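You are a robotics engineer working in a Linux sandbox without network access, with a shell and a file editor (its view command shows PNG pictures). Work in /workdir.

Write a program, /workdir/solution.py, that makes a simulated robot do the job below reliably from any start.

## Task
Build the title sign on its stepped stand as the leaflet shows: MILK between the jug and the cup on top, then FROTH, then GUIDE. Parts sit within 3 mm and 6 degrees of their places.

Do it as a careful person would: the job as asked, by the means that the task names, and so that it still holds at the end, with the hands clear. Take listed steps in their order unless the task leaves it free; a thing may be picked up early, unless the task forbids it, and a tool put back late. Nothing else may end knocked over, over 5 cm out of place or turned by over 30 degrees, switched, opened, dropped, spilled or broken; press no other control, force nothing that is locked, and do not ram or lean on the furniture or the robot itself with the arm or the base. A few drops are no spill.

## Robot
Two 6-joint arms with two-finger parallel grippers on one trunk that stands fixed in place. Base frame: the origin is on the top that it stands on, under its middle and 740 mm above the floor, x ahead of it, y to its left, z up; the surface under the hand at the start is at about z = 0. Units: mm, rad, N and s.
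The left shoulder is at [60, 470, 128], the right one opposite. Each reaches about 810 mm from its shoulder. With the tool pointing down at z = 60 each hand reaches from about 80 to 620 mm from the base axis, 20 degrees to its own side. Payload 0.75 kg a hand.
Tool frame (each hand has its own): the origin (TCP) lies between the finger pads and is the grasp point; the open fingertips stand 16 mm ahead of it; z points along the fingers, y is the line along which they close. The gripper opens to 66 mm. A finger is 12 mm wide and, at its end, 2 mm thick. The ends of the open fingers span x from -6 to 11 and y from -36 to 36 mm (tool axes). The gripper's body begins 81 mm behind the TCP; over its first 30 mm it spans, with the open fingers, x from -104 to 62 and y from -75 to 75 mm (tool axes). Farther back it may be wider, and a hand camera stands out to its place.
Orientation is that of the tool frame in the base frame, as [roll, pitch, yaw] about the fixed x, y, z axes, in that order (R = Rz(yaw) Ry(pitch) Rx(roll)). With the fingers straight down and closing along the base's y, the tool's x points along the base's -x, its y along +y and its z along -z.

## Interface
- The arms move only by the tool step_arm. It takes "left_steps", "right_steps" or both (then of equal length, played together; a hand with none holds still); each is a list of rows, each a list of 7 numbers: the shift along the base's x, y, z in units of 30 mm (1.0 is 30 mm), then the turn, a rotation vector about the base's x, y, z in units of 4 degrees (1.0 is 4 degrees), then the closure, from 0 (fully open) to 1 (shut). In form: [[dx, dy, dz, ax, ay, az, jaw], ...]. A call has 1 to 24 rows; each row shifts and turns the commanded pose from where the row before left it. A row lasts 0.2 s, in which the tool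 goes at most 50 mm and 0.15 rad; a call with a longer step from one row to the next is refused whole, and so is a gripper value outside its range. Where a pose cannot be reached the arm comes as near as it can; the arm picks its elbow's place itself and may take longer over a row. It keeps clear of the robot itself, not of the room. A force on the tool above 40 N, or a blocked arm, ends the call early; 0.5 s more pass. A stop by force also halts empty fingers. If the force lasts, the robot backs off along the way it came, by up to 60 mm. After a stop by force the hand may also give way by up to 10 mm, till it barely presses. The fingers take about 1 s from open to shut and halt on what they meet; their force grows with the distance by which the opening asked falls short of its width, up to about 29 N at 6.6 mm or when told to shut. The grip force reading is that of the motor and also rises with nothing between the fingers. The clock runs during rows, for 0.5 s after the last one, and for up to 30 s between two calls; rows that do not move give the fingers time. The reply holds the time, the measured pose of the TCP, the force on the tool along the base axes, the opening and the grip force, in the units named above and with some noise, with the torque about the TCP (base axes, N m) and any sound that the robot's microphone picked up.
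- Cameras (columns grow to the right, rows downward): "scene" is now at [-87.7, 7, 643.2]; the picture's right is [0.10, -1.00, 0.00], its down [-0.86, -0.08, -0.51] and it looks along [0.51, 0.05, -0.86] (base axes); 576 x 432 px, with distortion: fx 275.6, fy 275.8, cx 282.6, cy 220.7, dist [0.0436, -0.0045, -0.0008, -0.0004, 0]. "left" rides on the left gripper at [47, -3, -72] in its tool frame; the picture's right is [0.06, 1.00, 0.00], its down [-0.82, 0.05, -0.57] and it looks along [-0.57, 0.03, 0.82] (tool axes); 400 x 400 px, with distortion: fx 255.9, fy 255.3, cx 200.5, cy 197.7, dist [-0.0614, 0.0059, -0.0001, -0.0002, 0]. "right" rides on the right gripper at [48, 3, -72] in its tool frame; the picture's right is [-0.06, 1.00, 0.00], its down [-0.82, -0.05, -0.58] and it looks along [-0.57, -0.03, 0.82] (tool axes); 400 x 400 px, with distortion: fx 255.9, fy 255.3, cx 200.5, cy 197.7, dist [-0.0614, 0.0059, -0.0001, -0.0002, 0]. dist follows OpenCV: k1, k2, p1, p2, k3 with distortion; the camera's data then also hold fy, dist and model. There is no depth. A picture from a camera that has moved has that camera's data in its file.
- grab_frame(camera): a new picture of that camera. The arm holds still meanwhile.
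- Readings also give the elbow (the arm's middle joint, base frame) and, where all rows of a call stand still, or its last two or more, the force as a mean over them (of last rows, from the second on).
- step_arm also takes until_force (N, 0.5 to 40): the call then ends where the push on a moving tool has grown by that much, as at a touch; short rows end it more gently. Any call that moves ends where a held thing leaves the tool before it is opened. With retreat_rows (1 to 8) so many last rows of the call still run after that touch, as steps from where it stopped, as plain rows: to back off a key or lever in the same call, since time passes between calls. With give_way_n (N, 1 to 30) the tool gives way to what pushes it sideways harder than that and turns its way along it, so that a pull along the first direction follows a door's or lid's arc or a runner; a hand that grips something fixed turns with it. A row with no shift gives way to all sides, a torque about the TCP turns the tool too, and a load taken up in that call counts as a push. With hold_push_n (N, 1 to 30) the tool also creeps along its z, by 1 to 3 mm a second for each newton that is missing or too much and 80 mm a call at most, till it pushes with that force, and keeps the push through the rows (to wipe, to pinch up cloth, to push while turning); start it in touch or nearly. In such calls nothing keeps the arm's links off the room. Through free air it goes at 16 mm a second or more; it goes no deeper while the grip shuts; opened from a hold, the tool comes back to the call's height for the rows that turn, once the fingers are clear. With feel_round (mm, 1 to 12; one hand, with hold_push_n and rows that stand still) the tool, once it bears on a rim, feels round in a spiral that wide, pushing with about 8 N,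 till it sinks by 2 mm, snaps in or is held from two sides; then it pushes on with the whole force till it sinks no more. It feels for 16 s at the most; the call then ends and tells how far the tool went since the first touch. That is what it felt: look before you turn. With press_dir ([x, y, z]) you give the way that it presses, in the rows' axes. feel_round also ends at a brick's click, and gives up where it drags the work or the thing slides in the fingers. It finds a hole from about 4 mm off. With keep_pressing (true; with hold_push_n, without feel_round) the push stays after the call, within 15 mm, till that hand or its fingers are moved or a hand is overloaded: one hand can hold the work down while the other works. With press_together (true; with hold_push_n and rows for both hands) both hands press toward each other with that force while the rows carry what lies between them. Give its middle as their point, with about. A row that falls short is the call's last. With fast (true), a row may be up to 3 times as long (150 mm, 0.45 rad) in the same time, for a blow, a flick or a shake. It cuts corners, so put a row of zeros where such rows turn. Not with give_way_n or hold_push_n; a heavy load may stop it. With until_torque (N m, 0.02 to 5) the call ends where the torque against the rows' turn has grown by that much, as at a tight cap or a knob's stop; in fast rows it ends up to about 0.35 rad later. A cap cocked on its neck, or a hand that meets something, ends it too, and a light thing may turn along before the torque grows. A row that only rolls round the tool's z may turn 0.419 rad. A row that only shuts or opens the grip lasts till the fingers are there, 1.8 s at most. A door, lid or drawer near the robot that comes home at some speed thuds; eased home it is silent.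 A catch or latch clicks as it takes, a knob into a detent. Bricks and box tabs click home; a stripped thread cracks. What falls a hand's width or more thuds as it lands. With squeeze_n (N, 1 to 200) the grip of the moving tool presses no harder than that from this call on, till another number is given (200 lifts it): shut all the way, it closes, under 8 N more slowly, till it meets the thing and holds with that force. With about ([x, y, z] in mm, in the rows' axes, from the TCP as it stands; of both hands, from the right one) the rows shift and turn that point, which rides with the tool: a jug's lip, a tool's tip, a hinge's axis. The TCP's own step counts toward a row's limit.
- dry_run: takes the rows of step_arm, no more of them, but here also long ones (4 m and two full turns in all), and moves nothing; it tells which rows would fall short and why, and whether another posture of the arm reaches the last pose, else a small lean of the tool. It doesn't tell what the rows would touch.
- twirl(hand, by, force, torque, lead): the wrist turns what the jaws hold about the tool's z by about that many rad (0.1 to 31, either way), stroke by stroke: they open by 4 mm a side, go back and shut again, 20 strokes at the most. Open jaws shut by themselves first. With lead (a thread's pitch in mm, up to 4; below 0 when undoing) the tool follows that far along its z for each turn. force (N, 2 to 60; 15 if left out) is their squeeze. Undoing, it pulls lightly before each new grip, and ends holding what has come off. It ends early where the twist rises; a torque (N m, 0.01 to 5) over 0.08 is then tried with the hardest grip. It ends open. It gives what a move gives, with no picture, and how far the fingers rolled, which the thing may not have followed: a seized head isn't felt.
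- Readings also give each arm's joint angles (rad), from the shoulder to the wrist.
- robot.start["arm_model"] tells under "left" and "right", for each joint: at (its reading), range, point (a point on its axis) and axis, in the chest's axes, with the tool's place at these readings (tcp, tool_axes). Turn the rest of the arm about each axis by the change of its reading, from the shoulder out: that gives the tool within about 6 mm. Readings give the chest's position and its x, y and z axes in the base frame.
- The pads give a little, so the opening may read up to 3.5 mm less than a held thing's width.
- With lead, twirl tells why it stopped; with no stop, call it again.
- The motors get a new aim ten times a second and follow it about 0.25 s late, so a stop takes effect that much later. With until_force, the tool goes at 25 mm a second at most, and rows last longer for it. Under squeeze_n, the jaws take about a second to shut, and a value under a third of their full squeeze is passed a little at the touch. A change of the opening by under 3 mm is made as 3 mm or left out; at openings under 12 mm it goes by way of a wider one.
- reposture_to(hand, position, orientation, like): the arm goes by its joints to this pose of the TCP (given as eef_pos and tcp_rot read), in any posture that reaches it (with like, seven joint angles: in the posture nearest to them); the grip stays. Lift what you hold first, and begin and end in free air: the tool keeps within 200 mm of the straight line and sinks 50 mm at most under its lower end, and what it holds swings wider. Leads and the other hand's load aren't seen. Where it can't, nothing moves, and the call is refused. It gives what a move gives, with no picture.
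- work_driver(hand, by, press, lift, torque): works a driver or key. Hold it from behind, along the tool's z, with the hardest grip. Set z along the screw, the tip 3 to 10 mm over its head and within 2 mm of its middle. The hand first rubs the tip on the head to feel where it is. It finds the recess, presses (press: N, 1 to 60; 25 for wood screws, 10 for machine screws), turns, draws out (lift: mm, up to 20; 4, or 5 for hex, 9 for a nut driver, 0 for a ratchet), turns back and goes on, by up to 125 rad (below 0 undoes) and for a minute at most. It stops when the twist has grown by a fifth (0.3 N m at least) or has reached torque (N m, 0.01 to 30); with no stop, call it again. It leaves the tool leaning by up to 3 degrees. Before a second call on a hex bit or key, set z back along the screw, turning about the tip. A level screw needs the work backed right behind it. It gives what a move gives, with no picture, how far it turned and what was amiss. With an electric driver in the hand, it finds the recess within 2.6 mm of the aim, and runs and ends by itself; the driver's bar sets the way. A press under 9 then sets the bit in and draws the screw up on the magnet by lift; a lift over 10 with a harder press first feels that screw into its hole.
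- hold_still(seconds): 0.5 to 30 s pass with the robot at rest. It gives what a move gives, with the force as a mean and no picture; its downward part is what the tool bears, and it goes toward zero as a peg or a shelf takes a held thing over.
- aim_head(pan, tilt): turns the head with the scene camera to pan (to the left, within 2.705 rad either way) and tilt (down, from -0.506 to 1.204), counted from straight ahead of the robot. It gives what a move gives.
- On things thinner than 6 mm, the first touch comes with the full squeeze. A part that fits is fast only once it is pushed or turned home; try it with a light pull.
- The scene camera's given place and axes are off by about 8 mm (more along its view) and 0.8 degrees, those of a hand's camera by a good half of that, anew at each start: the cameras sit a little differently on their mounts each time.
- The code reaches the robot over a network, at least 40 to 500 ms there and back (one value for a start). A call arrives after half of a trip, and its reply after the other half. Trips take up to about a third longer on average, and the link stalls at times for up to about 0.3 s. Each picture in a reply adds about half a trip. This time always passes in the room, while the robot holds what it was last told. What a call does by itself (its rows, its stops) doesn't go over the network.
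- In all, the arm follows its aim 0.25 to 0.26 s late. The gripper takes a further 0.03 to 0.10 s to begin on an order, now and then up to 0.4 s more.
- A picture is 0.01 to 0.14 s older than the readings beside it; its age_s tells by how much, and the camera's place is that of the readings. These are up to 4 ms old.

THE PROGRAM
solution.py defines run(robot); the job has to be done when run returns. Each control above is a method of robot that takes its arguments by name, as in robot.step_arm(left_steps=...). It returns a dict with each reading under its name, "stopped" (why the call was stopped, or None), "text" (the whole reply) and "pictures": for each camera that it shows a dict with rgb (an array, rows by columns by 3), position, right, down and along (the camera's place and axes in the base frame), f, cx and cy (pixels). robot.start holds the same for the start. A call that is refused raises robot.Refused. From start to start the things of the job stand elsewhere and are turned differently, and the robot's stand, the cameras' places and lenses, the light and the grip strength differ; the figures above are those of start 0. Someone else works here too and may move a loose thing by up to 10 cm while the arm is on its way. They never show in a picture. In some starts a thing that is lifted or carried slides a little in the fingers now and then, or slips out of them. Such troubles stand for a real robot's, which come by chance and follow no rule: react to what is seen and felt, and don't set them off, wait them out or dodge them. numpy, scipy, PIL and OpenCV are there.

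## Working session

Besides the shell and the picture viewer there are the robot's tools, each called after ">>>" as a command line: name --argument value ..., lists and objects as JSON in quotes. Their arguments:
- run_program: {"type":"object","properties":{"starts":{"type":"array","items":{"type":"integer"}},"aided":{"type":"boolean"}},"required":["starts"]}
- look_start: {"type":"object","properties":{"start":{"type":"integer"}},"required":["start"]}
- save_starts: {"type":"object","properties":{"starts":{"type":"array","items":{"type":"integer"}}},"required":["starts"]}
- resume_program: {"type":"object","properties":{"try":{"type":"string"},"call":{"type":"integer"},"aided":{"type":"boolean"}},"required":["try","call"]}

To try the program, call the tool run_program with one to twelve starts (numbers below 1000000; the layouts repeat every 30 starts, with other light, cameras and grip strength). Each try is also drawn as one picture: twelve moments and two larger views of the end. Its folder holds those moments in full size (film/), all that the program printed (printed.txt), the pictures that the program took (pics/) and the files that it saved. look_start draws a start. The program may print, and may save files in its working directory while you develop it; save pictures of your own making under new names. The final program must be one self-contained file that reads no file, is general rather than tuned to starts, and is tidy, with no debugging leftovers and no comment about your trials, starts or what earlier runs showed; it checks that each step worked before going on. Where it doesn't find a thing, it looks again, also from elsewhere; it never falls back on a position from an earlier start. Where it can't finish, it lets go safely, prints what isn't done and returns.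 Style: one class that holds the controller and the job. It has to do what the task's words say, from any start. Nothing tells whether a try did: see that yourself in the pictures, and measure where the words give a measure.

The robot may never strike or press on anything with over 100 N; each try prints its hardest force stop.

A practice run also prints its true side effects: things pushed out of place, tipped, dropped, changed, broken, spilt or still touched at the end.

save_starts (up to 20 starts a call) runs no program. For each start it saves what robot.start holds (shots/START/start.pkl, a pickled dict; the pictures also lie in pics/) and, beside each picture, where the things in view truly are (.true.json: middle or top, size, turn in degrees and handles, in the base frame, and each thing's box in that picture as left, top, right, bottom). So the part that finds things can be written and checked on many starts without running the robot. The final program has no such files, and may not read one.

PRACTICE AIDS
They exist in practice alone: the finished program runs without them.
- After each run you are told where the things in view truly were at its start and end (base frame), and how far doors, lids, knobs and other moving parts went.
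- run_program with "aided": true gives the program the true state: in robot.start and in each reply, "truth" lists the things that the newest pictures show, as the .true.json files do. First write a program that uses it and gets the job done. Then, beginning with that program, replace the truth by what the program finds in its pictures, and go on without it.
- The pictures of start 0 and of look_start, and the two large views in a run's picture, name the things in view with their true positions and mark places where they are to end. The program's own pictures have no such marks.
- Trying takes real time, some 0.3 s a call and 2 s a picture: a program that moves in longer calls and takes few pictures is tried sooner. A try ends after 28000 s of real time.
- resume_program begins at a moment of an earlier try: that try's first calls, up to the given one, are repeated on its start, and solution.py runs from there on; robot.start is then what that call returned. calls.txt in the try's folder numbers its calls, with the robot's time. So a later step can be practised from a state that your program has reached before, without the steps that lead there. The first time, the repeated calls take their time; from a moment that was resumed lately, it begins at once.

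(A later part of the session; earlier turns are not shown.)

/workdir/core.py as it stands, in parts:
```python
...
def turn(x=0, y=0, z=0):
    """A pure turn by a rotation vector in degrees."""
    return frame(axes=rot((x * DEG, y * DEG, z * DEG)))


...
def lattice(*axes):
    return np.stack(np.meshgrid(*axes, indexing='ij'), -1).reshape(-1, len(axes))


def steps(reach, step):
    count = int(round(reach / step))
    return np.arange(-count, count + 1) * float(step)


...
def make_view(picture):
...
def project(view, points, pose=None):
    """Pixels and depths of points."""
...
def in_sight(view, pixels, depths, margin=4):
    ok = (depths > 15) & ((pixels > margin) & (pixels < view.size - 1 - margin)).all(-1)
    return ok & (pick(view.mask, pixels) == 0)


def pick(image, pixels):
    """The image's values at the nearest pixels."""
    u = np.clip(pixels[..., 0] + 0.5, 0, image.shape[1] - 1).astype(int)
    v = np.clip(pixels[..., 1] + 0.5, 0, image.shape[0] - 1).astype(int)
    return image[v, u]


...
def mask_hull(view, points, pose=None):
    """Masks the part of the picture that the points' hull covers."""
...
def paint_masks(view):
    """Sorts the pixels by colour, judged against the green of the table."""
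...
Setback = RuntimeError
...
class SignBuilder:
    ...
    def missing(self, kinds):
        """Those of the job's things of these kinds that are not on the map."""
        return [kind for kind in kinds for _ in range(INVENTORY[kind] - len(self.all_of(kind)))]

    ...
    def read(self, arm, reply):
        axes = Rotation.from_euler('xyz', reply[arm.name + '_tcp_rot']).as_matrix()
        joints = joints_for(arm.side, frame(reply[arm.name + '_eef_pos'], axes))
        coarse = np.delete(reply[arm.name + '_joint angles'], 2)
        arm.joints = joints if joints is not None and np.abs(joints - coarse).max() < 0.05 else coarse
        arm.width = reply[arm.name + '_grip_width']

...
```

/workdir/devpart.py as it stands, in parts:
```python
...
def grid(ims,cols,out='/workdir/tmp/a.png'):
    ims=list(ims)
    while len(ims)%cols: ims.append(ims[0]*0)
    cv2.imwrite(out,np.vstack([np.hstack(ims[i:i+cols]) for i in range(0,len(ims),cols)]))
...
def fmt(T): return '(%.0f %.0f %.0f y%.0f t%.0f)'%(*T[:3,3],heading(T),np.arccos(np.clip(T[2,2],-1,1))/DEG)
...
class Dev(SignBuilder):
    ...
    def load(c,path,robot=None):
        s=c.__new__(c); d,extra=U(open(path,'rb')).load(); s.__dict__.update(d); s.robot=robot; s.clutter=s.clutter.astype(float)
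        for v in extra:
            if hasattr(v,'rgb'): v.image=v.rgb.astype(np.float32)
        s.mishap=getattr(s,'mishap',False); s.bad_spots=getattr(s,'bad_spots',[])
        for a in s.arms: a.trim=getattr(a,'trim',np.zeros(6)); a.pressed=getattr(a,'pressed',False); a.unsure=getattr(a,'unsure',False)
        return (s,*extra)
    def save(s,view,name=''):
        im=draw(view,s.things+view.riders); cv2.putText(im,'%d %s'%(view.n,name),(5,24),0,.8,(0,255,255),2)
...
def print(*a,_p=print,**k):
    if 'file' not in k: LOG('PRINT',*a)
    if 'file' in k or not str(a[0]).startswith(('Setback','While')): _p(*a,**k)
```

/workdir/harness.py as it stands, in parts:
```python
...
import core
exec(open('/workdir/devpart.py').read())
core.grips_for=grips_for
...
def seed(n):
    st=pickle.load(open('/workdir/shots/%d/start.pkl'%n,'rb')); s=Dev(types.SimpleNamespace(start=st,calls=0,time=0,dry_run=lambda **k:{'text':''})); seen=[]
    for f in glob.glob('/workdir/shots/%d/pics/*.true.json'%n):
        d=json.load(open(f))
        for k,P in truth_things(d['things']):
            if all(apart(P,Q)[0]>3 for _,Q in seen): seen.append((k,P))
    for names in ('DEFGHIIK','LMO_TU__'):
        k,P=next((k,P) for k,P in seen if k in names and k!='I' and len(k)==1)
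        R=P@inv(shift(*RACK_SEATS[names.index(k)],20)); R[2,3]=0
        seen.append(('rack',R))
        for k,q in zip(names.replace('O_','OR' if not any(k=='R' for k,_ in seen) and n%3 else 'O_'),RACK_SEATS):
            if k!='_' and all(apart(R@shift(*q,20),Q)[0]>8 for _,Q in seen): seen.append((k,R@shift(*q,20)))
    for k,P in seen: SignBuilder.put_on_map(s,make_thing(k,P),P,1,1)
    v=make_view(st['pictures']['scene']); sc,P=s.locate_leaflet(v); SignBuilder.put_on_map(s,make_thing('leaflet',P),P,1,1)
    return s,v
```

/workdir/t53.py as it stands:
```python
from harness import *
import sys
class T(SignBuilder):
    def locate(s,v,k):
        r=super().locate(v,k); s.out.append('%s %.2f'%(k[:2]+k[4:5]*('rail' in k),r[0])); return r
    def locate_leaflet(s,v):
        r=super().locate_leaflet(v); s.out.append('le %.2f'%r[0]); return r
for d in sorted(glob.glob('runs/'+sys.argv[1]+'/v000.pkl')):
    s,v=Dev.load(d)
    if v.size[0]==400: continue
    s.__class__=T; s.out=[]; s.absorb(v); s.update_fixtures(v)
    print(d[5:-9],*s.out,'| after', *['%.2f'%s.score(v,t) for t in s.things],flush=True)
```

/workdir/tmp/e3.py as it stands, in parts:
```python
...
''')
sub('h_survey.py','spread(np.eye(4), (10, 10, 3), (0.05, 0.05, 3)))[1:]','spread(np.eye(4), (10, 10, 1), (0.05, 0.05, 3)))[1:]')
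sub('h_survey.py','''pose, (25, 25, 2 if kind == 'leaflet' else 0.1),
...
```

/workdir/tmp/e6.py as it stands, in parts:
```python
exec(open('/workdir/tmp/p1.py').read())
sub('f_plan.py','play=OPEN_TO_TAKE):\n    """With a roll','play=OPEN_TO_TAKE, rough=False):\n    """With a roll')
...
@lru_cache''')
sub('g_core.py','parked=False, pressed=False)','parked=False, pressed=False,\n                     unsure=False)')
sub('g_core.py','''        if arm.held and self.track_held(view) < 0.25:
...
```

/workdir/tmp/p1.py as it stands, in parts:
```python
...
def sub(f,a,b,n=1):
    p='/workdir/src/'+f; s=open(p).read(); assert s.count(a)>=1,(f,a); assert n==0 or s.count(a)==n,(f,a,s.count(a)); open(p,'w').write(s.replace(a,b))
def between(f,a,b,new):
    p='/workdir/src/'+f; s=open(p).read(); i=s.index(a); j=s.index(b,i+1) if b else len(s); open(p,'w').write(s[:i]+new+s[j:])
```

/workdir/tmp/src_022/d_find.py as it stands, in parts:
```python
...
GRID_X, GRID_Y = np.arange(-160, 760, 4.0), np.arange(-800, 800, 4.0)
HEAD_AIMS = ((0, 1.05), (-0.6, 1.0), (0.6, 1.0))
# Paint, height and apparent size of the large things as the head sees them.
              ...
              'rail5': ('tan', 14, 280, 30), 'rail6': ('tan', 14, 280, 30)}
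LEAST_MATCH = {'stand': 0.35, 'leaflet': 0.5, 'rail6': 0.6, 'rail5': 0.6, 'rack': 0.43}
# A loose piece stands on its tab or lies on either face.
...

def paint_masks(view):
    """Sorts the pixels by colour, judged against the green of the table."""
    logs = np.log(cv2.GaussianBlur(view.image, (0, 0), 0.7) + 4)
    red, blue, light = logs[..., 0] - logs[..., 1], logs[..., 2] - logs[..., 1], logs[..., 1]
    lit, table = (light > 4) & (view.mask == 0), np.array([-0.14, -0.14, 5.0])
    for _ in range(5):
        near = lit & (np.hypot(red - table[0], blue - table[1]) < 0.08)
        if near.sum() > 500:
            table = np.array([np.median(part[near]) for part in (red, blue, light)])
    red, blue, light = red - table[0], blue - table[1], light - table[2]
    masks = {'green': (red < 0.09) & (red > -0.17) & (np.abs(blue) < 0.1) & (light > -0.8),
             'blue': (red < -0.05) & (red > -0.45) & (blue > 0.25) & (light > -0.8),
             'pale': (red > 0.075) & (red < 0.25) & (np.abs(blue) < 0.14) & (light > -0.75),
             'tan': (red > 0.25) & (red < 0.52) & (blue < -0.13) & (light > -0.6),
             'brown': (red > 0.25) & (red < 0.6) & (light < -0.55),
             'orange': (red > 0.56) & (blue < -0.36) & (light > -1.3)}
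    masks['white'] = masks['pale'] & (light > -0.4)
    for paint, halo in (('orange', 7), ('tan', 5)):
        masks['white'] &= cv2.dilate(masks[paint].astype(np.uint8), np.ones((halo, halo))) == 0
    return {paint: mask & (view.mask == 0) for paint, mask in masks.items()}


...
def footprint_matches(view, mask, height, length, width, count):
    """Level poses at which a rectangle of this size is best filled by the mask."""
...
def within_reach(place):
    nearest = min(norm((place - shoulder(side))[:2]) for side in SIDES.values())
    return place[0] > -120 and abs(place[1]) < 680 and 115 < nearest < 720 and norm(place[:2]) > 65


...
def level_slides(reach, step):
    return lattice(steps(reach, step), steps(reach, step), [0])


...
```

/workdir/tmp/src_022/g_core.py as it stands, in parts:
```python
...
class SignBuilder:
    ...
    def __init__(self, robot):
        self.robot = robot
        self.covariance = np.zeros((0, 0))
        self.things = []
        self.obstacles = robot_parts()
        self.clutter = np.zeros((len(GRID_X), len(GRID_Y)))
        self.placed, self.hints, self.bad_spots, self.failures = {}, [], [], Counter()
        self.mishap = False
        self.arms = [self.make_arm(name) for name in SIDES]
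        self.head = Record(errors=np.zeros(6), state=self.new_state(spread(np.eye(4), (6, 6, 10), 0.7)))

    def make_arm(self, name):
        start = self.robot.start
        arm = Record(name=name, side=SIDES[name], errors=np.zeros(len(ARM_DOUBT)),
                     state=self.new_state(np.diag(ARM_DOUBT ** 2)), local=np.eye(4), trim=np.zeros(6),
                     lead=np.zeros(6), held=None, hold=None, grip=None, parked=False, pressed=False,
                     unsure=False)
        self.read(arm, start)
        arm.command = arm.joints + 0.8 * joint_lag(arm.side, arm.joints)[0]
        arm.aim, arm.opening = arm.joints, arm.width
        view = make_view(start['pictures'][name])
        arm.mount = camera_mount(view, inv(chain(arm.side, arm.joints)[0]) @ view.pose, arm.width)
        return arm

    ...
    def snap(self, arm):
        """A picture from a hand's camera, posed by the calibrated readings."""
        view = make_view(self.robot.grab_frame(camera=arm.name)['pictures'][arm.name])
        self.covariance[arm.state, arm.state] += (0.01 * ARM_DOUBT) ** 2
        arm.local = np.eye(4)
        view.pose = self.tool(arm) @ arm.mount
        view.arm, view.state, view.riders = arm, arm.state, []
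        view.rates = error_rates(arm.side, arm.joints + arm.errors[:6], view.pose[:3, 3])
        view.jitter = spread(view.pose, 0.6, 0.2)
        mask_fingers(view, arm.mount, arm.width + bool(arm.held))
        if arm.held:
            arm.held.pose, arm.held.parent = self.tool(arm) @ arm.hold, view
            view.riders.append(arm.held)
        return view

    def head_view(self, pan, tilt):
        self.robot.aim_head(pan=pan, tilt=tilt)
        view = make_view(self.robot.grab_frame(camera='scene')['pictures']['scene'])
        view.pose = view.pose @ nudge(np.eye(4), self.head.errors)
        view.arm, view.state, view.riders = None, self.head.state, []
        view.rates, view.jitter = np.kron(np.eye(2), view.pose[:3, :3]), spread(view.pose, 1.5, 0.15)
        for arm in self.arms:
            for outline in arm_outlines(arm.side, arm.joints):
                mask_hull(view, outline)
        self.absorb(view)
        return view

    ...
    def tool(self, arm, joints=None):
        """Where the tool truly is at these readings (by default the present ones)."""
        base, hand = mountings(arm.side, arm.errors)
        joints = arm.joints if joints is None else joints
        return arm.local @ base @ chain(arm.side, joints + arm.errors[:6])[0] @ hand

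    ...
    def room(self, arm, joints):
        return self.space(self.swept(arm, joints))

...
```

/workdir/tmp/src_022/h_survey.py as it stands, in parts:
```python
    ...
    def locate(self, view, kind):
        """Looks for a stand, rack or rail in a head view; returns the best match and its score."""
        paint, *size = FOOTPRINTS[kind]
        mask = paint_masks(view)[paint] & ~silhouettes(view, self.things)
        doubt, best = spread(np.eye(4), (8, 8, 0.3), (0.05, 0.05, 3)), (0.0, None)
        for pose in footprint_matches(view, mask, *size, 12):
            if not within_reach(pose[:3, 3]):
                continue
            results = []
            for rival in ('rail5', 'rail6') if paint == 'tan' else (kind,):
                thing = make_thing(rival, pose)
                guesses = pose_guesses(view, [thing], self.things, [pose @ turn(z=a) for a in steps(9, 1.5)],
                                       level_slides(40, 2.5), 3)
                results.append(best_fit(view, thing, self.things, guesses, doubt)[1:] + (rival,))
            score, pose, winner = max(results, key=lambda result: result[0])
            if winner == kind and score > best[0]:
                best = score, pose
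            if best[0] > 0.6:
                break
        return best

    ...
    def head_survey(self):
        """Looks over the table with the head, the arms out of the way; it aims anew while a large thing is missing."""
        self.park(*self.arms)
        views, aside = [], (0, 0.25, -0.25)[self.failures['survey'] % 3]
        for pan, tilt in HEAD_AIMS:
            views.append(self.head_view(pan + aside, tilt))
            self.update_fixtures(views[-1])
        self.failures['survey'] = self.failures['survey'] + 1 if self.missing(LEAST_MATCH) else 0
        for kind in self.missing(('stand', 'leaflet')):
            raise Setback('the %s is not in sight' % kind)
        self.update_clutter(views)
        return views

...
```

View /workdir/tmp/a.png

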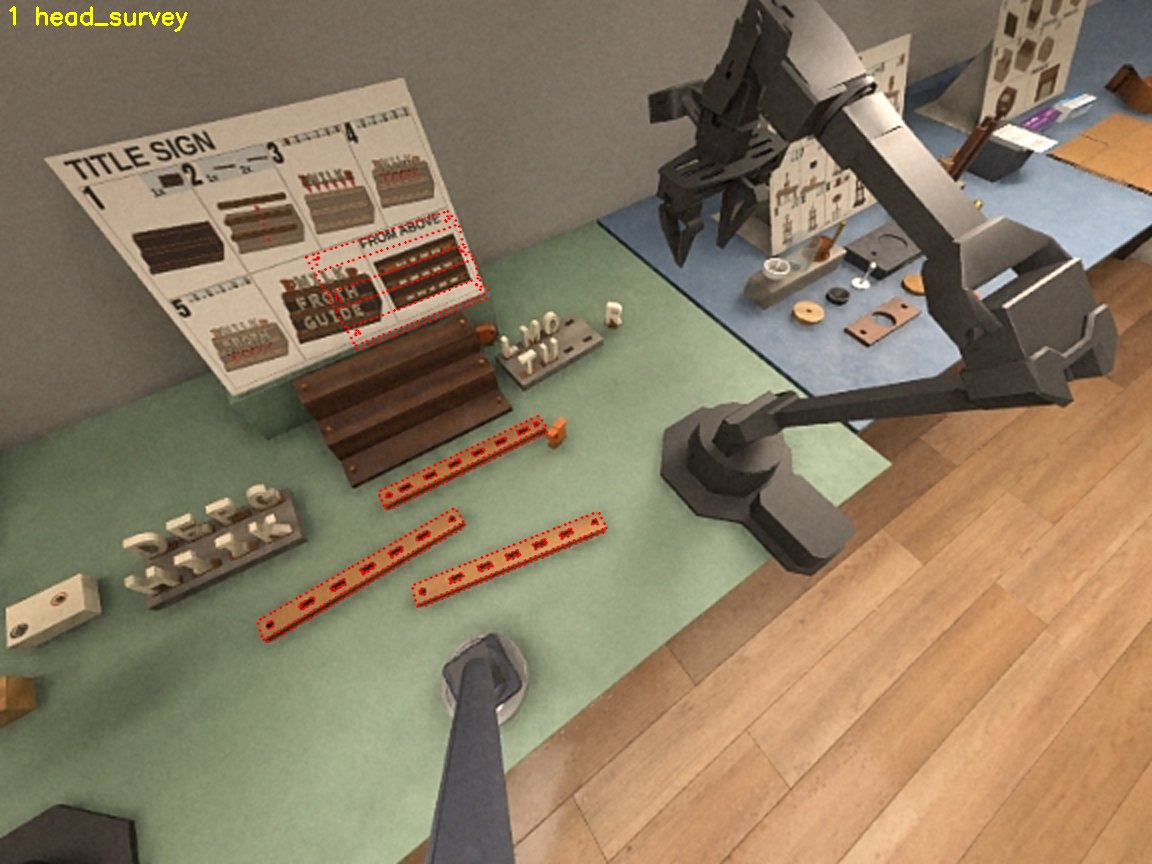

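```bash
cd /workdir && cat > tmp/e.py <<'E'
exec(open('/workdir/tmp/p1.py').read())
sub('h_survey.py',"""        for pose in footprint_matches(view, mask, *size, 12):
            if not within_reach(pose[:3, 3]):
                continue
""","""        yaws = lattice(steps(9, 1.5), steps(90 * (kind == 'stand'), 90)).sum(1)
        for pose in footprint_matches(view, mask, *size, 12):
            if not within_reach(pose[:3, 3]) or kind == 'stand' and norm(pose[:2, 3]) > STAND_REACH:
                continue
""")
sub('h_survey.py',"""[pose @ turn(z=a) for a in steps(9, 1.5)],
                                       level_slides(40, 2.5), 3)""","""[pose @ turn(z=yaw) for yaw in yaws],
                                       level_slides(40, 2.5), 3)""")
sub('h_survey.py',"""        for kind in self.missing(('stand', 'leaflet')):
            raise Setback('the %s is not in sight' % kind)
""","""        if self.missing(('stand', 'leaflet')):
            self.things = []
            raise Setback('the stand and its leaflet are not both in sight')
""")
sub('d_find.py',"LEAST_MATCH = {'stand': 0.35,","STAND_REACH = 560\nLEAST_MATCH = {'stand': 0.38,")
E
python tmp/e.py && ./build.sh && time python t53.py '02[012]*'
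```

```text
020_start1001 st 0.87 le 0.85 ra6 0.90 ra5 0.85 ra5 0.94 ra 0.67 ra 0.61 | after 0.86 0.86 0.90 0.88 0.94 0.68 0.61
020_start1021 st 0.66 le 0.80 ra6 0.87 ra5 0.86 ra5 0.86 ra 0.65 ra 0.45 | after 0.79 0.85 0.87 0.86 0.86 0.65 0.62
020_start1034 st 0.51 le 0.87 ra6 0.87 ra5 0.85 ra5 0.83 ra 0.68 ra 0.57 | after 0.83 0.87 0.87 0.86 0.84 0.68 0.57
020_start1035 st 0.65 le 0.81 ra6 0.89 ra5 0.88 ra5 0.84 ra 0.68 ra 0.65 | after 0.80 0.82 0.89 0.88 0.84 0.68 0.65
020_start1036 st 0.84 le 0.82 ra6 0.90 ra5 0.82 ra5 0.79 ra 0.69 ra 0.64 | after 0.86 0.83 0.90 0.83 0.79 0.68 0.64
020_start1037 st 0.63 le 0.79 ra6 0.84 ra5 0.78 ra5 0.89 ra 0.66 ra 0.62 | after 0.82 0.82 0.84 0.78 0.89 0.67 0.62
020_start13 st 0.84 le 0.85 ra6 0.89 ra5 0.87 ra5 0.87 ra 0.63 ra 0.67 | after 0.84 0.85 0.90 0.86 0.88 0.63 0.66
020_start3 st 0.82 le 0.78 ra6 0.91 ra5 0.87 ra5 0.90 ra 0.67 ra 0.57 | after 0.82 0.79 0.91 0.87 0.91 0.68 0.58
020_start5 st 0.72 le 0.71 ra6 0.89 ra5 0.85 ra5 0.89 ra 0.69 ra 0.56 | after 0.82 0.74 0.89 0.84 0.90 0.69 0.56
020_start6 st 0.75 le 0.82 ra6 0.88 ra5 0.89 ra5 0.88 ra 0.67 ra 0.62 | after 0.80 0.86 0.88 0.89 0.88 0.67 0.61
020_start8 st 0.65 le 0.81 ra6 0.91 ra5 0.85 ra5 0.90 ra 0.67 ra 0.64 | after 0.82 0.81 0.91 0.85 0.90 0.67 0.64
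020_start9 st 0.84 le 0.77 ra6 0.87 ra5 0.90 ra5 0.84 ra 0.71 ra 0.60 | after 0.84 0.75 0.87 0.90 0.84 0.71 0.60
021_start14 st 0.70 le 0.81 ra6 0.84 ra5 0.84 ra5 0.80 ra 0.62 ra 0.55 | after 0.76 0.83 0.84 0.84 0.80 0.61 0.55
021_start15 st 0.62 le 0.74 ra6 0.89 ra5 0.83 ra5 0.87 ra 0.66 ra 0.64 | after 0.84 0.76 0.89 0.83 0.87 0.66 0.64
021_start16 st 0.70 le 0.84 ra6 0.88 ra5 0.80 ra5 0.79 ra 0.63 ra 0.68 | after 0.82 0.85 0.87 0.80 0.79 0.63 0.68
021_start17 st 0.48 le 0.76 ra6 0.85 ra5 0.79 ra5 0.89 ra 0.64 ra 0.56 | after 0.77 0.76 0.85 0.78 0.90 0.65 0.56
021_start18 st 0.80 le 0.81 ra6 0.88 ra5 0.86 ra5 0.86 ra 0.61 ra 0.63 | after 0.81 0.81 0.88 0.86 0.86 0.61 0.63
021_start19 st 0.67 le 0.81 ra6 0.85 ra5 0.88 ra5 0.87 ra 0.70 ra 0.45 | after 0.78 0.83 0.86 0.87 0.88 0.69 0.47
021_start20 st 0.77 le 0.81 ra6 0.89 ra5 0.89 ra5 0.90 ra 0.64 ra 0.56 | after 0.84 0.86 0.88 0.89 0.90 0.64 0.57
021_start21 st 0.80 le 0.63 ra6 0.86 ra5 0.84 ra5 0.86 ra 0.62 ra 0.58 | after 0.85 0.63 0.86 0.84 0.87 0.63 0.58
021_start22 st 0.74 le 0.79 ra6 0.91 ra5 0.83 ra5 0.86 ra 0.68 ra 0.64 | after 0.83 0.79 0.91 0.83 0.86 0.66 0.64
021_start25 st 0.55 le 0.80 ra6 0.90 ra5 0.84 ra5 0.86 ra 0.65 ra 0.47 | after 0.83 0.80 0.90 0.85 0.87 0.66 0.55
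021_start26 st 0.71 le 0.84 ra6 0.91 ra5 0.85 ra5 0.86 ra 0.71 ra 0.61 | after 0.84 0.83 0.91 0.84 0.86 0.72 0.62
022_start16 st 0.72 le 0.82 ra6 0.87 ra5 0.81 ra5 0.78 ra 0.65 ra 0.69 | after 0.82 0.84 0.87 0.81 0.78 0.64 0.69
022_start17 st 0.48 le 0.79 ra6 0.86 ra5 0.89 ra5 0.79 ra 0.62 ra 0.55 | after 0.77 0.79 0.86 0.88 0.78 0.63 0.55
022_start20 st 0.77 le 0.82 ra6 0.88 ra5 0.88 ra5 0.90 ra 0.68 ra 0.57 | after 0.82 0.87 0.88 0.89 0.89 0.68 0.57
022_start29 st 0.85 le 0.77 ra6 0.85 ra5 0.83 ra5 0.88 ra 0.65 ra 0.68 | after 0.85 0.76 0.85 0.84 0.89 0.65 0.68
022_start38 st 0.75 le 0.83 ra6 0.84 ra5 0.84 ra5 0.88 ra 0.64 ra 0.45 | after 0.79 0.84 0.85 0.83 0.88 0.64 0.63
022_start40 st 0.83 le 0.77 ra6 0.88 ra5 0.86 ra5 0.83 ra 0.62 ra 0.59 | after 0.83 0.78 0.88 0.86 0.83 0.62 0.59
022_start43 st 0.85 le 0.87 ra6 0.90 ra5 0.86 ra5 0.88 ra 0.68 ra 0.61 | after 0.86 0.87 0.90 0.85 0.89 0.67 0.61
022_start5 st 0.72 le 0.71 ra6 0.88 ra5 0.84 ra5 0.89 ra 0.69 ra 0.58 | after 0.82 0.74 0.89 0.84 0.90 0.69 0.58
022_start53 st 0.73 le 0.78 ra6 0.93 ra5 0.87 ra5 0.90 ra 0.61 ra 0.70 | after 0.80 0.80 0.93 0.86 0.89 0.62 0.69
022_start54 st 0.70 le 0.75 ra6 0.79 ra5 0.85 ra5 0.82 ra 0.64 ra 0.35 | after 0.77 0.78 0.79 0.86 0.82 0.64
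022_start58 st 0.83 le 0.61 ra6 0.86 ra5 0.87 ra5 0.85 ra 0.67 ra 0.50 | after 0.83 0.83 0.86 0.87 0.85 0.66 0.68
022_start61 st 0.77 le 0.85 ra6 0.83 ra5 0.87 ra5 0.89 ra 0.33 ra 0.33 | after 0.81 0.87 0.83 0.86 0.89
real	6m16.902s
user	7m11.594s
sys	0m4.349s
```

```bash
cd /workdir && python st.py 022_start17 | tail -22; grep -n "fell short" runs/022_start17/log.txt | head -3
```

```text
c433 v136 cup r SPOT f0/45: !the arm fell short@136 !the arm fell short@136
c437 v136 O r f1/10: !the arm fell short@136 !the arm fell short@136 !the arm fell short@136 !the arm fell short@136 !the arm fell short@136 !the arm fell short@136
c456 v136 R r SPOT f1/0: !the arm fell short@136 !the arm fell short@136 !no clear way@136 !no clear way@136 !no clear way@136 !no clear way@136
c462 v136 T r f1/0: !no clear way@136 !no clear way@136 !no clear way@136 !no clear way@136 !no clear way@136 !no clear way@136
c462 v136 F l f-1/10: !no clear way@136 !no clear way@136 !no clear way@136 !no clear way@136 !no clear way@136 !no clear way@136
c462 v136 H l f-1/30: !no clear way@136 !no clear way@136 !no clear way@136 !no clear way@136 !no clear way@136 !no clear way@136
c462 v136 I l f-1/10: !no clear way@136 !no clear way@136 !no clear way@136 !no clear way@136 !no clear way@136 !no clear way@136
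c462 v136 U r f1/10: !no clear way@136 !no clear way@136 !no clear way@136 !no clear way@136 !no clear way@136 !no clear way@136
c462 v136 D l f-1/10: !no clear way@136 !no clear way@136 !no clear way@136 !no clear way@136 !no clear way@136 !no clear way@136
c462 v136 G l f-1/0: !no clear way@136 !no clear way@136 !no clear way@136 !no clear way@136 !no clear way@136 !no clear way@136
c462 v136 E l f-1/30: !no clear way@136 !no clear way@136 !no clear way@136 !no clear way@136 !no clear way@136 !no clear way@136 !no clear way@136 !no clear way@136
c480 v136 cup r SPOT f0/45: !no clear way@136 !no clear way@136 !no clear way@136 !no clear way@136 !no clear way@136 !no clear way@136
c480 v136 O r f-1/0: !no clear way@136 !no clear way@136 !no clear way@136 !no clear way@136 !no clear way@136 !no clear way@136
c480 v136 R r SPOT f-1/20: !no clear way@136 !no clear way@136 !no clear way@136 !no clear way@136 !no clear way@136 !no clear way@136
c480 v136 T r f-1/0: !no clear way@136 !no clear way@136 !no clear way@136 !no clear way@136 !no clear way@136 !no clear way@136
c480 v136 F l f1/0: !no clear way@136 !no clear way@136 !no clear way@136 !no clear way@136 !no clear way@136 !no clear way@136
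c480 v136 H l f-1/30: !no clear way@136 !no clear way@136 !no clear way@136 !no clear way@136 !no clear way@136 !no clear way@136
c480 v136 I l f1/0: !no clear way@136 !no clear way@136 !no clear way@136 !no clear way@136 !no clear way@136 !no clear way@136
c480 v136 U r f-1/0: !no clear way@136 !no clear way@136 !no clear way@136 !no clear way@136 !no clear way@136 !no clear way@136
c480 v136 D l f1/10: !no clear way@136 !no clear way@136 !no clear way@136 !no clear way@136 !no clear way@136 !no clear way@136
c480 v136 G l f1/0: !no clear way@136 !no clear way@136 !no clear way@136 !no clear way@136 !no clear way@136 !no clear way@136
c480 v136 E l f-1/20: !no clear way@136 !no clear way@136 !no clear way@136 !no clear way@136 !no clear way@136 !no clear way@136 !no clear way@136 !no clear way@136 !no clear way@136 !no clear way@136 !no clear way@136 !in place:
409:PRINT Setback: the arm fell short
410:PRINT Setback: the arm fell short
413:PRINT Setback: the arm fell short
```

```bash
cd /workdir && grep -c "+ rack" runs/022_start61/log.txt; cat > t57.py <<'E'
from harness import *
import sys
ims=[]
for d in sys.argv[1:]:
    s,v=Dev.load('runs/%s/v000.pkl'%d)
    m=paint_masks(v); im=v.rgb[:,:,::-1].copy(); o=im*0
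    for k,c in (('green',(0,120,0)),('blue',(160,60,0)),('pale',(150,150,150)),('tan',(90,180,230)),('brown',(20,40,120)),('orange',(0,90,255)),('white',(255,255,255))): o[m[k]]=c
    ims+=[im,o]
    logs=np.log(cv2.GaussianBlur(v.image,(0,0),.7)+4)
    print(d,np.median(v.image[m['green']],0))
grid(ims,2)
E
python t57.py 022_start61 022_start54; sed -n 375,412p runs/022_start17/log.txt | cut -c1-220; sed -n 425,440p runs/022_start17/calls.txt | cut -c1-200
```

```text
0
022_start61 [151. 161. 129.]
022_start54 [135. 157. 145.]
     identify cup 43 0.75 (215 -564 6 y-8 t90); cup 4 0.42 (227 -540 14 y161 t54); cup 3 0.41 (228 -537 14 y169 t54);
  view 121 r inspect c389 t719 sc 0.78 [-0.1  0.  -0.  -0.  -0.1 -0. ] low:
     identify cup 55 0.82 (216 -563 6 y-8 t90); cup 1 0.39 (204 -563 17 y-98 t90); cup 0 0.38 (220 -529 6 y-7 t90);
     + cup (216 -564 6 y-8 t90)
  view 121 r map_piece c389 t719 sc 0.80 [-0.1 -0.  -0.  -0.  -0.1 -0. ] low:
  view 122 h head_survey c392 t726 sc 0.71 [-0.   0.2  0.1  0.  -0.   0. ] low:
  view 123 h head_survey c394 t728 sc 0.72 [-0.3 -0.1  0.   0.   0.  -0. ] low:
  view 124 h head_survey c396 t731 sc 0.72 [ 0.2 -0.   0.2  0.  -0.1  0. ] low:
PLAN c396 t731 (0, 5) cup right spot (180 -35 11 y-60 t0) cost 129.4 f0 lean 45 at [0. 1. 0.] cpu 6.4
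     take cup right (216 -564 6 y-8 t90) w34 cost 12.0 
  view 125 r take c398 t744 sc 0.72 [-0.7 -0.   0.1  0.1 -0.1 -0. ] low:
     confirm cup 0.70 -> 0.70 own 0.70
PRINT Setback: something is in the way of the hand
  view 126 h head_survey c404 t755 sc 0.70 [ 0.2  0.  -0.   0.  -0.  -0. ] low:
  view 127 h head_survey c406 t758 sc 0.73 [-0.3 -0.2  0.  -0.   0.  -0. ] low:
  view 128 h head_survey c408 t761 sc 0.72 [ 0.2 -0.1  0.2  0.  -0.1  0. ] low:
PLAN c408 t761 (0, 5) cup right spot (180 -35 11 y-60 t0) cost 133.7 f0 lean 45 at [ 0.  1. 22.] cpu 6.5
     take cup right (216 -564 6 y-8 t90) w33 cost 14.2 
  view 129 r take c411 t775 sc 0.72 [-0.2  0.   0.1  0.  -0.   0. ] low:
     confirm cup 0.70 -> 0.70 own 0.70
PRINT Setback: something is in the way of the hand
  view 130 h head_survey c417 t787 sc 0.70 [ 0.1 -0.1 -0.2 -0.  -0.  -0. ] low:
  view 131 h head_survey c419 t789 sc 0.73 [-0.3 -0.2 -0.1 -0.   0.  -0. ] low:
  view 132 h head_survey c421 t792 sc 0.73 [ 0.1 -0.   0.1  0.  -0.   0. ] low:
PLAN c421 t792 (0, 5) cup right spot (180 -35 11 y-60 t0) cost 137.7 f0 lean 45 at [0. 1. 0.] cpu 6.2
     take cup right (216 -564 6 y-8 t90) w34 cost 12.0 
  view 133 r take c423 t805 sc 0.74 [-0.2  0.   0.2  0.  -0.   0. ] low:
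     confirm cup 0.72 -> 0.72 own 0.72
PRINT Setback: something is in the way of the hand
  view 134 h head_survey c429 t816 sc 0.71 [ 0.1 -0.  -0.2 -0.  -0.  -0. ] low:
  view 135 h head_survey c431 t819 sc 0.72 [-0.2 -0.3 -0.1 -0.   0.  -0. ] low:
  view 136 h head_survey c433 t822 sc 0.73 [ 0.  -0.1  0.2  0.  -0.   0. ] low:
PLAN c433 t822 (0, 5) cup right spot (180 -35 11 y-60 t0) cost 142.2 f0 lean 45 at [ 0.  1. 22.] cpu 6.0
     take cup right (216 -564 6 y-8 t90) w33 cost 14.2 
PRINT Setback: the arm fell short
PRINT Setback: the arm fell short
PLAN c437 t836 (1, 2) O right final cost 3.2 f1 lean 10 at [10.  0. 27.] cpu 1.0
     take O right (443 -371 21 y-86 t0) w12 cost 3.2 
425 807.7 s step_arm
426 809.6 s step_arm
427 815.0 s step_arm
428 816.5 s aim_head
429 816.6 s grab_frame
430 818.9 s aim_head
431 819.0 s grab_frame
432 821.7 s aim_head
433 821.9 s grab_frame
434 832.8 s step_arm
435 833.7 s step_arm
436 834.7 s step_arm
437 835.9 s step_arm
438 841.5 s step_arm
439 847.0 s step_arm
440 852.5 s step_arm
```

View /workdir/tmp/a.png

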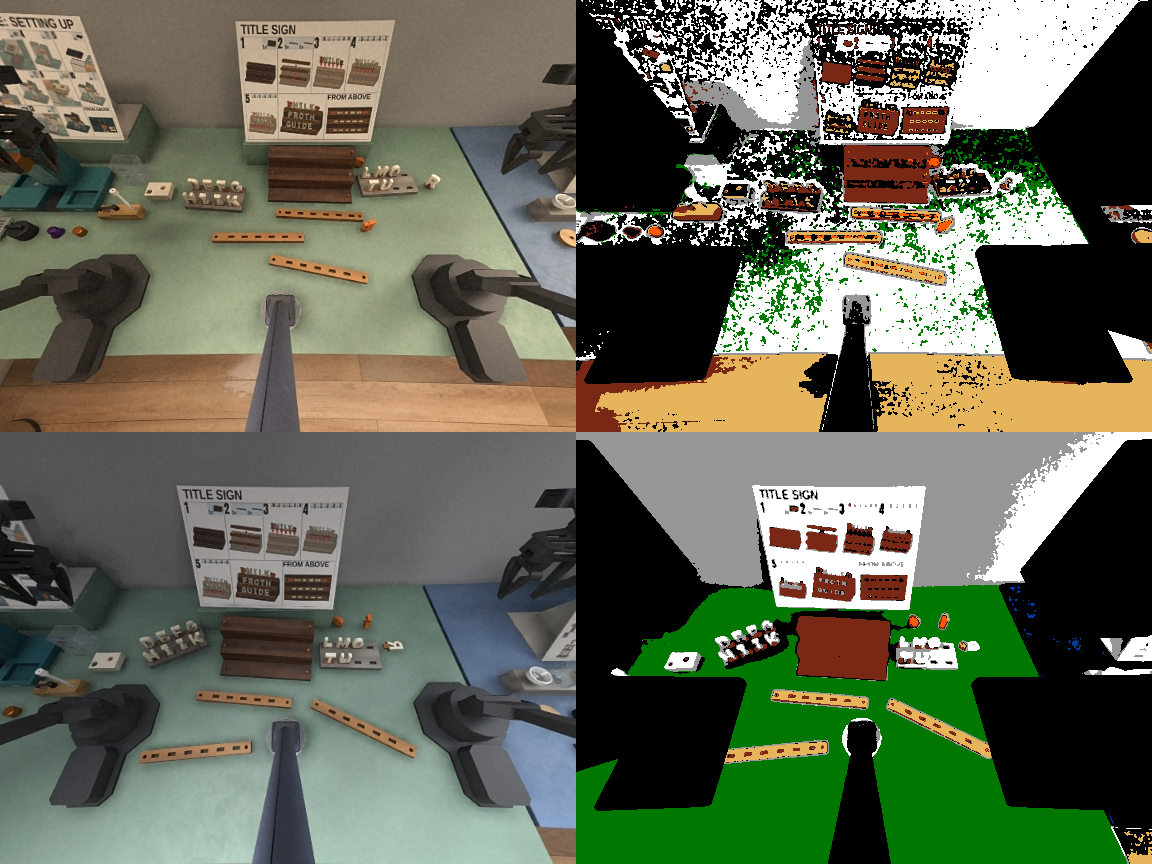

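>>> save_starts --starts '[40,41,42,43,44,45,46,47,48,49,50,51,52,53,54,55,56,57,58,59]'

```text
shots/40: start.pkl, pics/000_scene.true.json, pics/000_right.true.json, pics/000_left.true.json
shots/41: start.pkl, pics/000_scene.true.json, pics/000_right.true.json, pics/000_left.true.json
shots/42: start.pkl, pics/000_scene.true.json, pics/000_right.true.json, pics/000_left.true.json
shots/43: start.pkl, pics/000_scene.true.json, pics/000_right.true.json, pics/000_left.true.json
shots/44: start.pkl, pics/000_scene.true.json, pics/000_right.true.json, pics/000_left.true.json
shots/45: start.pkl, pics/000_scene.true.json, pics/000_right.true.json, pics/000_left.true.json
shots/46: start.pkl, pics/000_scene.true.json, pics/000_right.true.json, pics/000_left.true.json
shots/47: start.pkl, pics/000_scene.true.json, pics/000_right.true.json, pics/000_left.true.json
shots/48: start.pkl, pics/000_scene.true.json, pics/000_right.true.json, pics/000_left.true.json
shots/49: start.pkl, pics/000_scene.true.json, pics/000_right.true.json, pics/000_left.true.json
shots/50: start.pkl, pics/000_scene.true.json, pics/000_right.true.json, pics/000_left.true.json
shots/51: start.pkl, pics/000_scene.true.json, pics/000_right.true.json, pics/000_left.true.json
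shots/52: start.pkl, pics/000_scene.true.json, pics/000_right.true.json, pics/000_left.true.json
shots/53: start.pkl, pics/000_scene.true.json, pics/000_right.true.json, pics/000_left.true.json
shots/54: start.pkl, pics/000_scene.true.json, pics/000_right.true.json, pics/000_left.true.json
shots/55: start.pkl, pics/000_scene.true.json, pics/000_right.true.json, pics/000_left.true.json
shots/56: start.pkl, pics/000_scene.true.json, pics/000_right.true.json, pics/000_left.true.json
shots/57: start.pkl, pics/000_scene.true.json, pics/000_right.true.json, pics/000_left.true.json
shots/58: start.pkl, pics/000_scene.true.json, pics/000_right.true.json, pics/000_left.true.json
shots/59: start.pkl, pics/000_scene.true.json, pics/000_right.true.json, pics/000_left.true.json
```

>>> save_starts --starts '[60,61,62,63,64,65,66,67,68,69,70,71,72,73,74,75,76,77,78,79]'

```text
shots/60: start.pkl, pics/000_scene.true.json, pics/000_right.true.json, pics/000_left.true.json
shots/61: start.pkl, pics/000_scene.true.json, pics/000_right.true.json, pics/000_left.true.json
shots/62: start.pkl, pics/000_scene.true.json, pics/000_right.true.json, pics/000_left.true.json
shots/63: start.pkl, pics/000_scene.true.json, pics/000_right.true.json, pics/000_left.true.json
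shots/64: start.pkl, pics/000_scene.true.json, pics/000_right.true.json, pics/000_left.true.json
shots/65: start.pkl, pics/000_scene.true.json, pics/000_right.true.json, pics/000_left.true.json
shots/66: start.pkl, pics/000_scene.true.json, pics/000_right.true.json, pics/000_left.true.json
shots/67: start.pkl, pics/000_scene.true.json, pics/000_right.true.json, pics/000_left.true.json
shots/68: start.pkl, pics/000_scene.true.json, pics/000_right.true.json, pics/000_left.true.json
shots/69: start.pkl, pics/000_scene.true.json, pics/000_right.true.json, pics/000_left.true.json
shots/70: start.pkl, pics/000_scene.true.json, pics/000_right.true.json, pics/000_left.true.json
shots/71: start.pkl, pics/000_scene.true.json, pics/000_right.true.json, pics/000_left.true.json
shots/72: start.pkl, pics/000_scene.true.json, pics/000_right.true.json, pics/000_left.true.json
shots/73: start.pkl, pics/000_scene.true.json, pics/000_right.true.json, pics/000_left.true.json
shots/74: start.pkl, pics/000_scene.true.json, pics/000_right.true.json, pics/000_left.true.json
shots/75: start.pkl, pics/000_scene.true.json, pics/000_right.true.json, pics/000_left.true.json
shots/76: start.pkl, pics/000_scene.true.json, pics/000_right.true.json, pics/000_left.true.json
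shots/77: start.pkl, pics/000_scene.true.json, pics/000_right.true.json, pics/000_left.true.json
shots/78: start.pkl, pics/000_scene.true.json, pics/000_right.true.json, pics/000_left.true.json
shots/79: start.pkl, pics/000_scene.true.json, pics/000_right.true.json, pics/000_left.true.json
```

>>> save_starts --starts '[80,81,82,83,84,85,86,87,88,89,90,91,92,93,94,95,96,97,98,99]'

```text
shots/80: start.pkl, pics/000_scene.true.json, pics/000_right.true.json, pics/000_left.true.json
shots/81: start.pkl, pics/000_scene.true.json, pics/000_right.true.json, pics/000_left.true.json
shots/82: start.pkl, pics/000_scene.true.json, pics/000_right.true.json, pics/000_left.true.json
shots/83: start.pkl, pics/000_scene.true.json, pics/000_right.true.json, pics/000_left.true.json
shots/84: start.pkl, pics/000_scene.true.json, pics/000_right.true.json, pics/000_left.true.json
shots/85: start.pkl, pics/000_scene.true.json, pics/000_right.true.json, pics/000_left.true.json
shots/86: start.pkl, pics/000_scene.true.json, pics/000_right.true.json, pics/000_left.true.json
shots/87: start.pkl, pics/000_scene.true.json, pics/000_right.true.json, pics/000_left.true.json
shots/88: start.pkl, pics/000_scene.true.json, pics/000_right.true.json, pics/000_left.true.json
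shots/89: start.pkl, pics/000_scene.true.json, pics/000_right.true.json, pics/000_left.true.json
shots/90: start.pkl, pics/000_scene.true.json, pics/000_right.true.json, pics/000_left.true.json
shots/91: start.pkl, pics/000_scene.true.json, pics/000_right.true.json, pics/000_left.true.json
shots/92: start.pkl, pics/000_scene.true.json, pics/000_right.true.json, pics/000_left.true.json
shots/93: start.pkl, pics/000_scene.true.json, pics/000_right.true.json, pics/000_left.true.json
shots/94: start.pkl, pics/000_scene.true.json, pics/000_right.true.json, pics/000_left.true.json
shots/95: start.pkl, pics/000_scene.true.json, pics/000_right.true.json, pics/000_left.true.json
shots/96: start.pkl, pics/000_scene.true.json, pics/000_right.true.json, pics/000_left.true.json
shots/97: start.pkl, pics/000_scene.true.json, pics/000_right.true.json, pics/000_left.true.json
shots/98: start.pkl, pics/000_scene.true.json, pics/000_right.true.json, pics/000_left.true.json
shots/99: start.pkl, pics/000_scene.true.json, pics/000_right.true.json, pics/000_left.true.json
```

```bash
cd /workdir && cat > t58.py <<'E'
from harness import *
def table_colour(view):
    logs = np.log(cv2.GaussianBlur(view.image, (0, 0), 0.7) + 4)
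    red, blue, light = logs[..., 0] - logs[..., 1], logs[..., 2] - logs[..., 1], logs[..., 1]
    px,d=project(view,lattice(np.arange(0,520,4.),steps(480,4),[0]))
    px=px[in_sight(view,px,d)]
    c=np.c_[pick(red,px),pick(blue,px),pick(light,px)]
    if len(c)<50: return None
    H,a,b=np.histogram2d(c[:,0],c[:,1],[np.arange(-.6,.6,.01)]*2); H=cv2.GaussianBlur(H,(0,0),2.5)
    i,j=np.unravel_index(H.argmax(),H.shape); t=np.array([a[i],b[j],5])
    for _ in range(3):
        n=norm(c[:,:2]-t[:2],axis=1)<.06; t=np.median(c[n],0)
    return np.r_[t,n.mean()]
R={k:[] for k in ('scene','left','right')}
for n in range(100):
    st=pickle.load(open('shots/%d/start.pkl'%n,'rb'))
    for k in R:
        t=table_colour(make_view(st['pictures'][k]))
        if t is not None: R[k].append(np.r_[n,t])
for k,v in R.items():
    v=np.array(v); print(k,len(v)); print(np.percentile(v[:,1:],[0,2,10,50,90,98,100],axis=0).round(3))
    d=norm(v[:,1:3]+.14,axis=1); print(v[np.argsort(-d)[:10]].round(2))
E
python t58.py
```

```text
scene 100
[[-0.23 -0.25  4.78  0.54]
 [-0.22 -0.23  4.8   0.55]
 [-0.18 -0.18  4.87  0.56]
 [-0.14 -0.14  5.01  0.6 ]
 [-0.1  -0.1   5.22  0.63]
 [-0.07 -0.08  5.29  0.65]
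 [-0.06 -0.06  5.44  0.66]]
[[85.   -0.07 -0.25  4.93  0.6 ]
 [61.   -0.06 -0.23  4.98  0.6 ]
 [40.   -0.22 -0.06  5.09  0.56]
 [ 6.   -0.23 -0.08  4.97  0.64]
 [10.   -0.11 -0.24  4.8   0.57]
 [76.   -0.22 -0.1   5.06  0.6 ]
 [86.   -0.23 -0.14  4.88  0.62]
 [77.   -0.11 -0.23  5.02  0.56]
 [17.   -0.21 -0.09  4.8   0.56]
 [37.   -0.19 -0.08  5.01  0.63]]
left 100
[[-0.23 -0.24  4.55  0.49]
 [-0.22 -0.23  4.61  0.49]
 [-0.19 -0.2   4.69  0.53]
 [-0.15 -0.16  4.88  0.6 ]
 [-0.09 -0.1   5.08  0.68]
 [-0.07 -0.07  5.27  0.75]
 [-0.06 -0.07  5.29  0.83]]
[[45.   -0.06 -0.25  4.81  0.52]
 [17.   -0.24 -0.08  4.82  0.56]
 [85.   -0.08 -0.23  4.84  0.57]
 [87.   -0.21 -0.07  4.87  0.57]
 [10.   -0.11 -0.24  4.55  0.68]
 [ 6.   -0.22 -0.08  4.8   0.62]
 [84.   -0.1  -0.22  4.73  0.5 ]
 [63.   -0.11 -0.23  4.95  0.69]
 [13.   -0.23 -0.1   4.88  0.68]
 [24.   -0.07 -0.2   4.67  0.54]]
right 100
[[-0.22 -0.25  4.16  0.2 ]
 [-0.2  -0.23  4.36  0.26]
 [-0.18 -0.19  4.8   0.29]
 [-0.14 -0.14  5.    0.48]
 [-0.03 -0.09  5.15  0.77]
 [ 0.21 -0.05  5.25  0.84]
 [ 0.27 -0.04  5.28  0.89]]
[[50.    0.27 -0.16  4.16  0.34]
 [51.    0.23 -0.14  4.34  0.3 ]
 [80.    0.21 -0.16  4.53  0.32]
 [20.    0.17 -0.13  4.36  0.3 ]
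 [95.    0.08 -0.12  4.87  0.4 ]
 [73.    0.06 -0.12  5.07  0.46]
 [57.    0.06 -0.11  4.91  0.39]
 [65.    0.01 -0.04  4.95  0.44]
 [68.   -0.   -0.04  5.02  0.42]
 [18.   -0.   -0.05  4.74  0.49]]
```

```bash
cd /workdir && cat > tmp/e.py <<'E'
exec(open('/workdir/tmp/p1.py').read())
between('d_find.py','def paint_masks(view):',"    masks = {'green'",'''def tints(view):
    """Each pixel's redness, blueness and brightness, as logarithms."""
    red, green, blue = np.moveaxis(np.log(cv2.GaussianBlur(view.image, (0, 0), 0.7) + 4), 2, 0)
    return np.dstack([red - green, blue - green, green])


def learn_table_tint(camera, view):
    """Gives a view the tint that its camera has most often seen where the table is."""
    pixels, depths = project(view, lattice(np.arange(0, 520, 8), steps(480, 8), [0]))
    seen = pick(tints(view), pixels[in_sight(view, pixels, depths)])
    camera.tally = camera.tally + cv2.GaussianBlur(np.histogram2d(*seen.T[:2], [TINT_BINS] * 2)[0], (0, 0), 2.5)
    view.table_tint = TINT_BINS[list(np.unravel_index(camera.tally.argmax(), camera.tally.shape))]


def paint_masks(view):
    """Sorts the pixels by colour, judged against the green of the table."""
    tint, table = tints(view), np.r_[view.table_tint, 5.0]
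    for _ in range(3):
        near = (tint[..., 2] > 4) & (view.mask == 0) & (norm(tint[..., :2] - table[:2], axis=2) < 0.08)
        if near.sum() > 500:
            table = np.median(tint[near], 0)
    red, blue, light = np.moveaxis(tint - table, 2, 0)
''')
sub('d_find.py',"HEAD_AIMS =","TINT_BINS = np.arange(-0.34, 0.04, 0.01)\nHEAD_AIMS =")
sub('g_core.py',"self.head = Record(errors=np.zeros(6), state","self.head = Record(errors=np.zeros(6), tally=0, state")
sub('g_core.py',"unsure=False)\n        self.read","unsure=False, tally=0)\n        self.read")
sub('g_core.py',"""arm.width + bool(arm.held))
""","""arm.width + bool(arm.held))
        learn_table_tint(arm, view)
""")
sub('g_core.py',"""                mask_hull(view, outline)
""","""                mask_hull(view, outline)
        learn_table_tint(self.head, view)
""")
s=open('/workdir/devpart.py').read()
s=s.replace("            if hasattr(v,'rgb'): v.image=v.rgb.astype(np.float32)\n","            if hasattr(v,'rgb'):\n                v.image=v.rgb.astype(np.float32)\n                if not hasattr(v,'table_tint'): learn_table_tint(Record(tally=0),v)\n        for b in s.arms+[s.head]: b.tally=getattr(b,'tally',0)\n")
open('/workdir/devpart.py','w').write(s)
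s=open('/workdir/harness.py').read()
s=s.replace("v=make_view(st['pictures']['scene']); sc","v=make_view(st['pictures']['scene']); learn_table_tint(s.head,v); sc")
open('/workdir/harness.py','w').write(s)
E
python tmp/e.py && ./build.sh && python t53.py '022_start61' && cat > t59.py <<'E'
from harness import *
for run in ('022_start5','022_start17','022_start40','022_start54'):
    cams={k:Record(tally=0) for k in ('left','right','h')}; out={k:[] for k in cams}
    for f in sorted(glob.glob('runs/%s/v*.pkl'%run))[:90]:
        s,v=Dev.load(f); k=v.arm.name if v.arm else 'h'; own=v.table_tint; learn_table_tint(cams[k],v); out[k].append(np.r_[own,v.table_tint])
    for k,o in out.items():
        o=np.array(o); print(run,k,len(o),'own',np.percentile(o[:,:2],[0,50,100],axis=0).ravel(),'acc',o[:,2:].min(0),o[:,2:].max(0))
s,=Dev.load('runs/022_start17/end.pkl')
for a in s.arms: print(a.name,a.joints,a.command,a.aim,fmt(s.tool(a)),a.parked,s.room(a,a.joints))
E
python t59.py
```

```text
022_start61 st 0.77 le 0.85 ra6 0.83 ra5 0.87 ra5 0.89 ra 0.66 ra 0.58 | after 0.80 0.87 0.83 0.86 0.89 0.67 0.60
022_start5 left 13 own [-0.15 -0.16 -0.13 -0.13 -0.12 -0.12] acc [-0.15 -0.15] [-0.12 -0.12]
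022_start5 right 59 own [-0.18 -0.16 -0.16 -0.14  0.02 -0.09] acc [-0.16 -0.15] [-0.16 -0.14]
022_start5 h 18 own [-0.15 -0.16 -0.15 -0.16 -0.15 -0.16] acc [-0.15 -0.16] [-0.15 -0.16]
022_start17 left 23 own [-0.25 -0.09 -0.22 -0.07  0.02  0.02] acc [-0.25 -0.09] [-0.21 -0.06]
022_start17 right 55 own [-0.22 -0.12 -0.2  -0.1   0.02 -0.05] acc [-0.21 -0.1 ] [-0.19 -0.08]
022_start17 h 12 own [-0.22 -0.1  -0.22 -0.1  -0.22 -0.1 ] acc [-0.22 -0.1 ] [-0.22 -0.1 ]
022_start40 left 20 own [-0.19 -0.1  -0.17 -0.07 -0.16 -0.06] acc [-0.19 -0.09] [-0.17 -0.07]
022_start40 right 28 own [-0.18 -0.16 -0.13 -0.12 -0.12 -0.11] acc [-0.15 -0.14] [-0.13 -0.12]
022_start40 h 42 own [-0.23 -0.07 -0.22 -0.07 -0.22 -0.06] acc [-0.22 -0.07] [-0.22 -0.07]
022_start54 left 55 own [-0.16 -0.15 -0.12 -0.11 -0.11 -0.1 ] acc [-0.16 -0.15] [-0.12 -0.11]
022_start54 right 20 own [-0.19 -0.12 -0.15 -0.09  0.02 -0.03] acc [-0.17 -0.11] [-0.15 -0.09]
022_start54 h 15 own [-0.18 -0.1  -0.17 -0.09 -0.17 -0.09] acc [-0.17 -0.09] [-0.17 -0.09]
left [ 0.01 -0.6   1.86 -0.    1.88  0.01] [ 0.01 -0.6   1.86  0.    1.87  0.01] [ 0.01 -0.59  1.86 -0.    1.87  0.01] (226 471 301 y180 t180) True [100.    74.73]
right [-0.14  0.52  1.74  3.06  0.26 -2.5 ] [-0.36  0.3   1.74  1.06  0.58 -1.33] [-0.36  0.33  1.75  1.06  0.58 -1.33] (662 -570 78 y111 t116) False [ -58.31 -154.15]
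```

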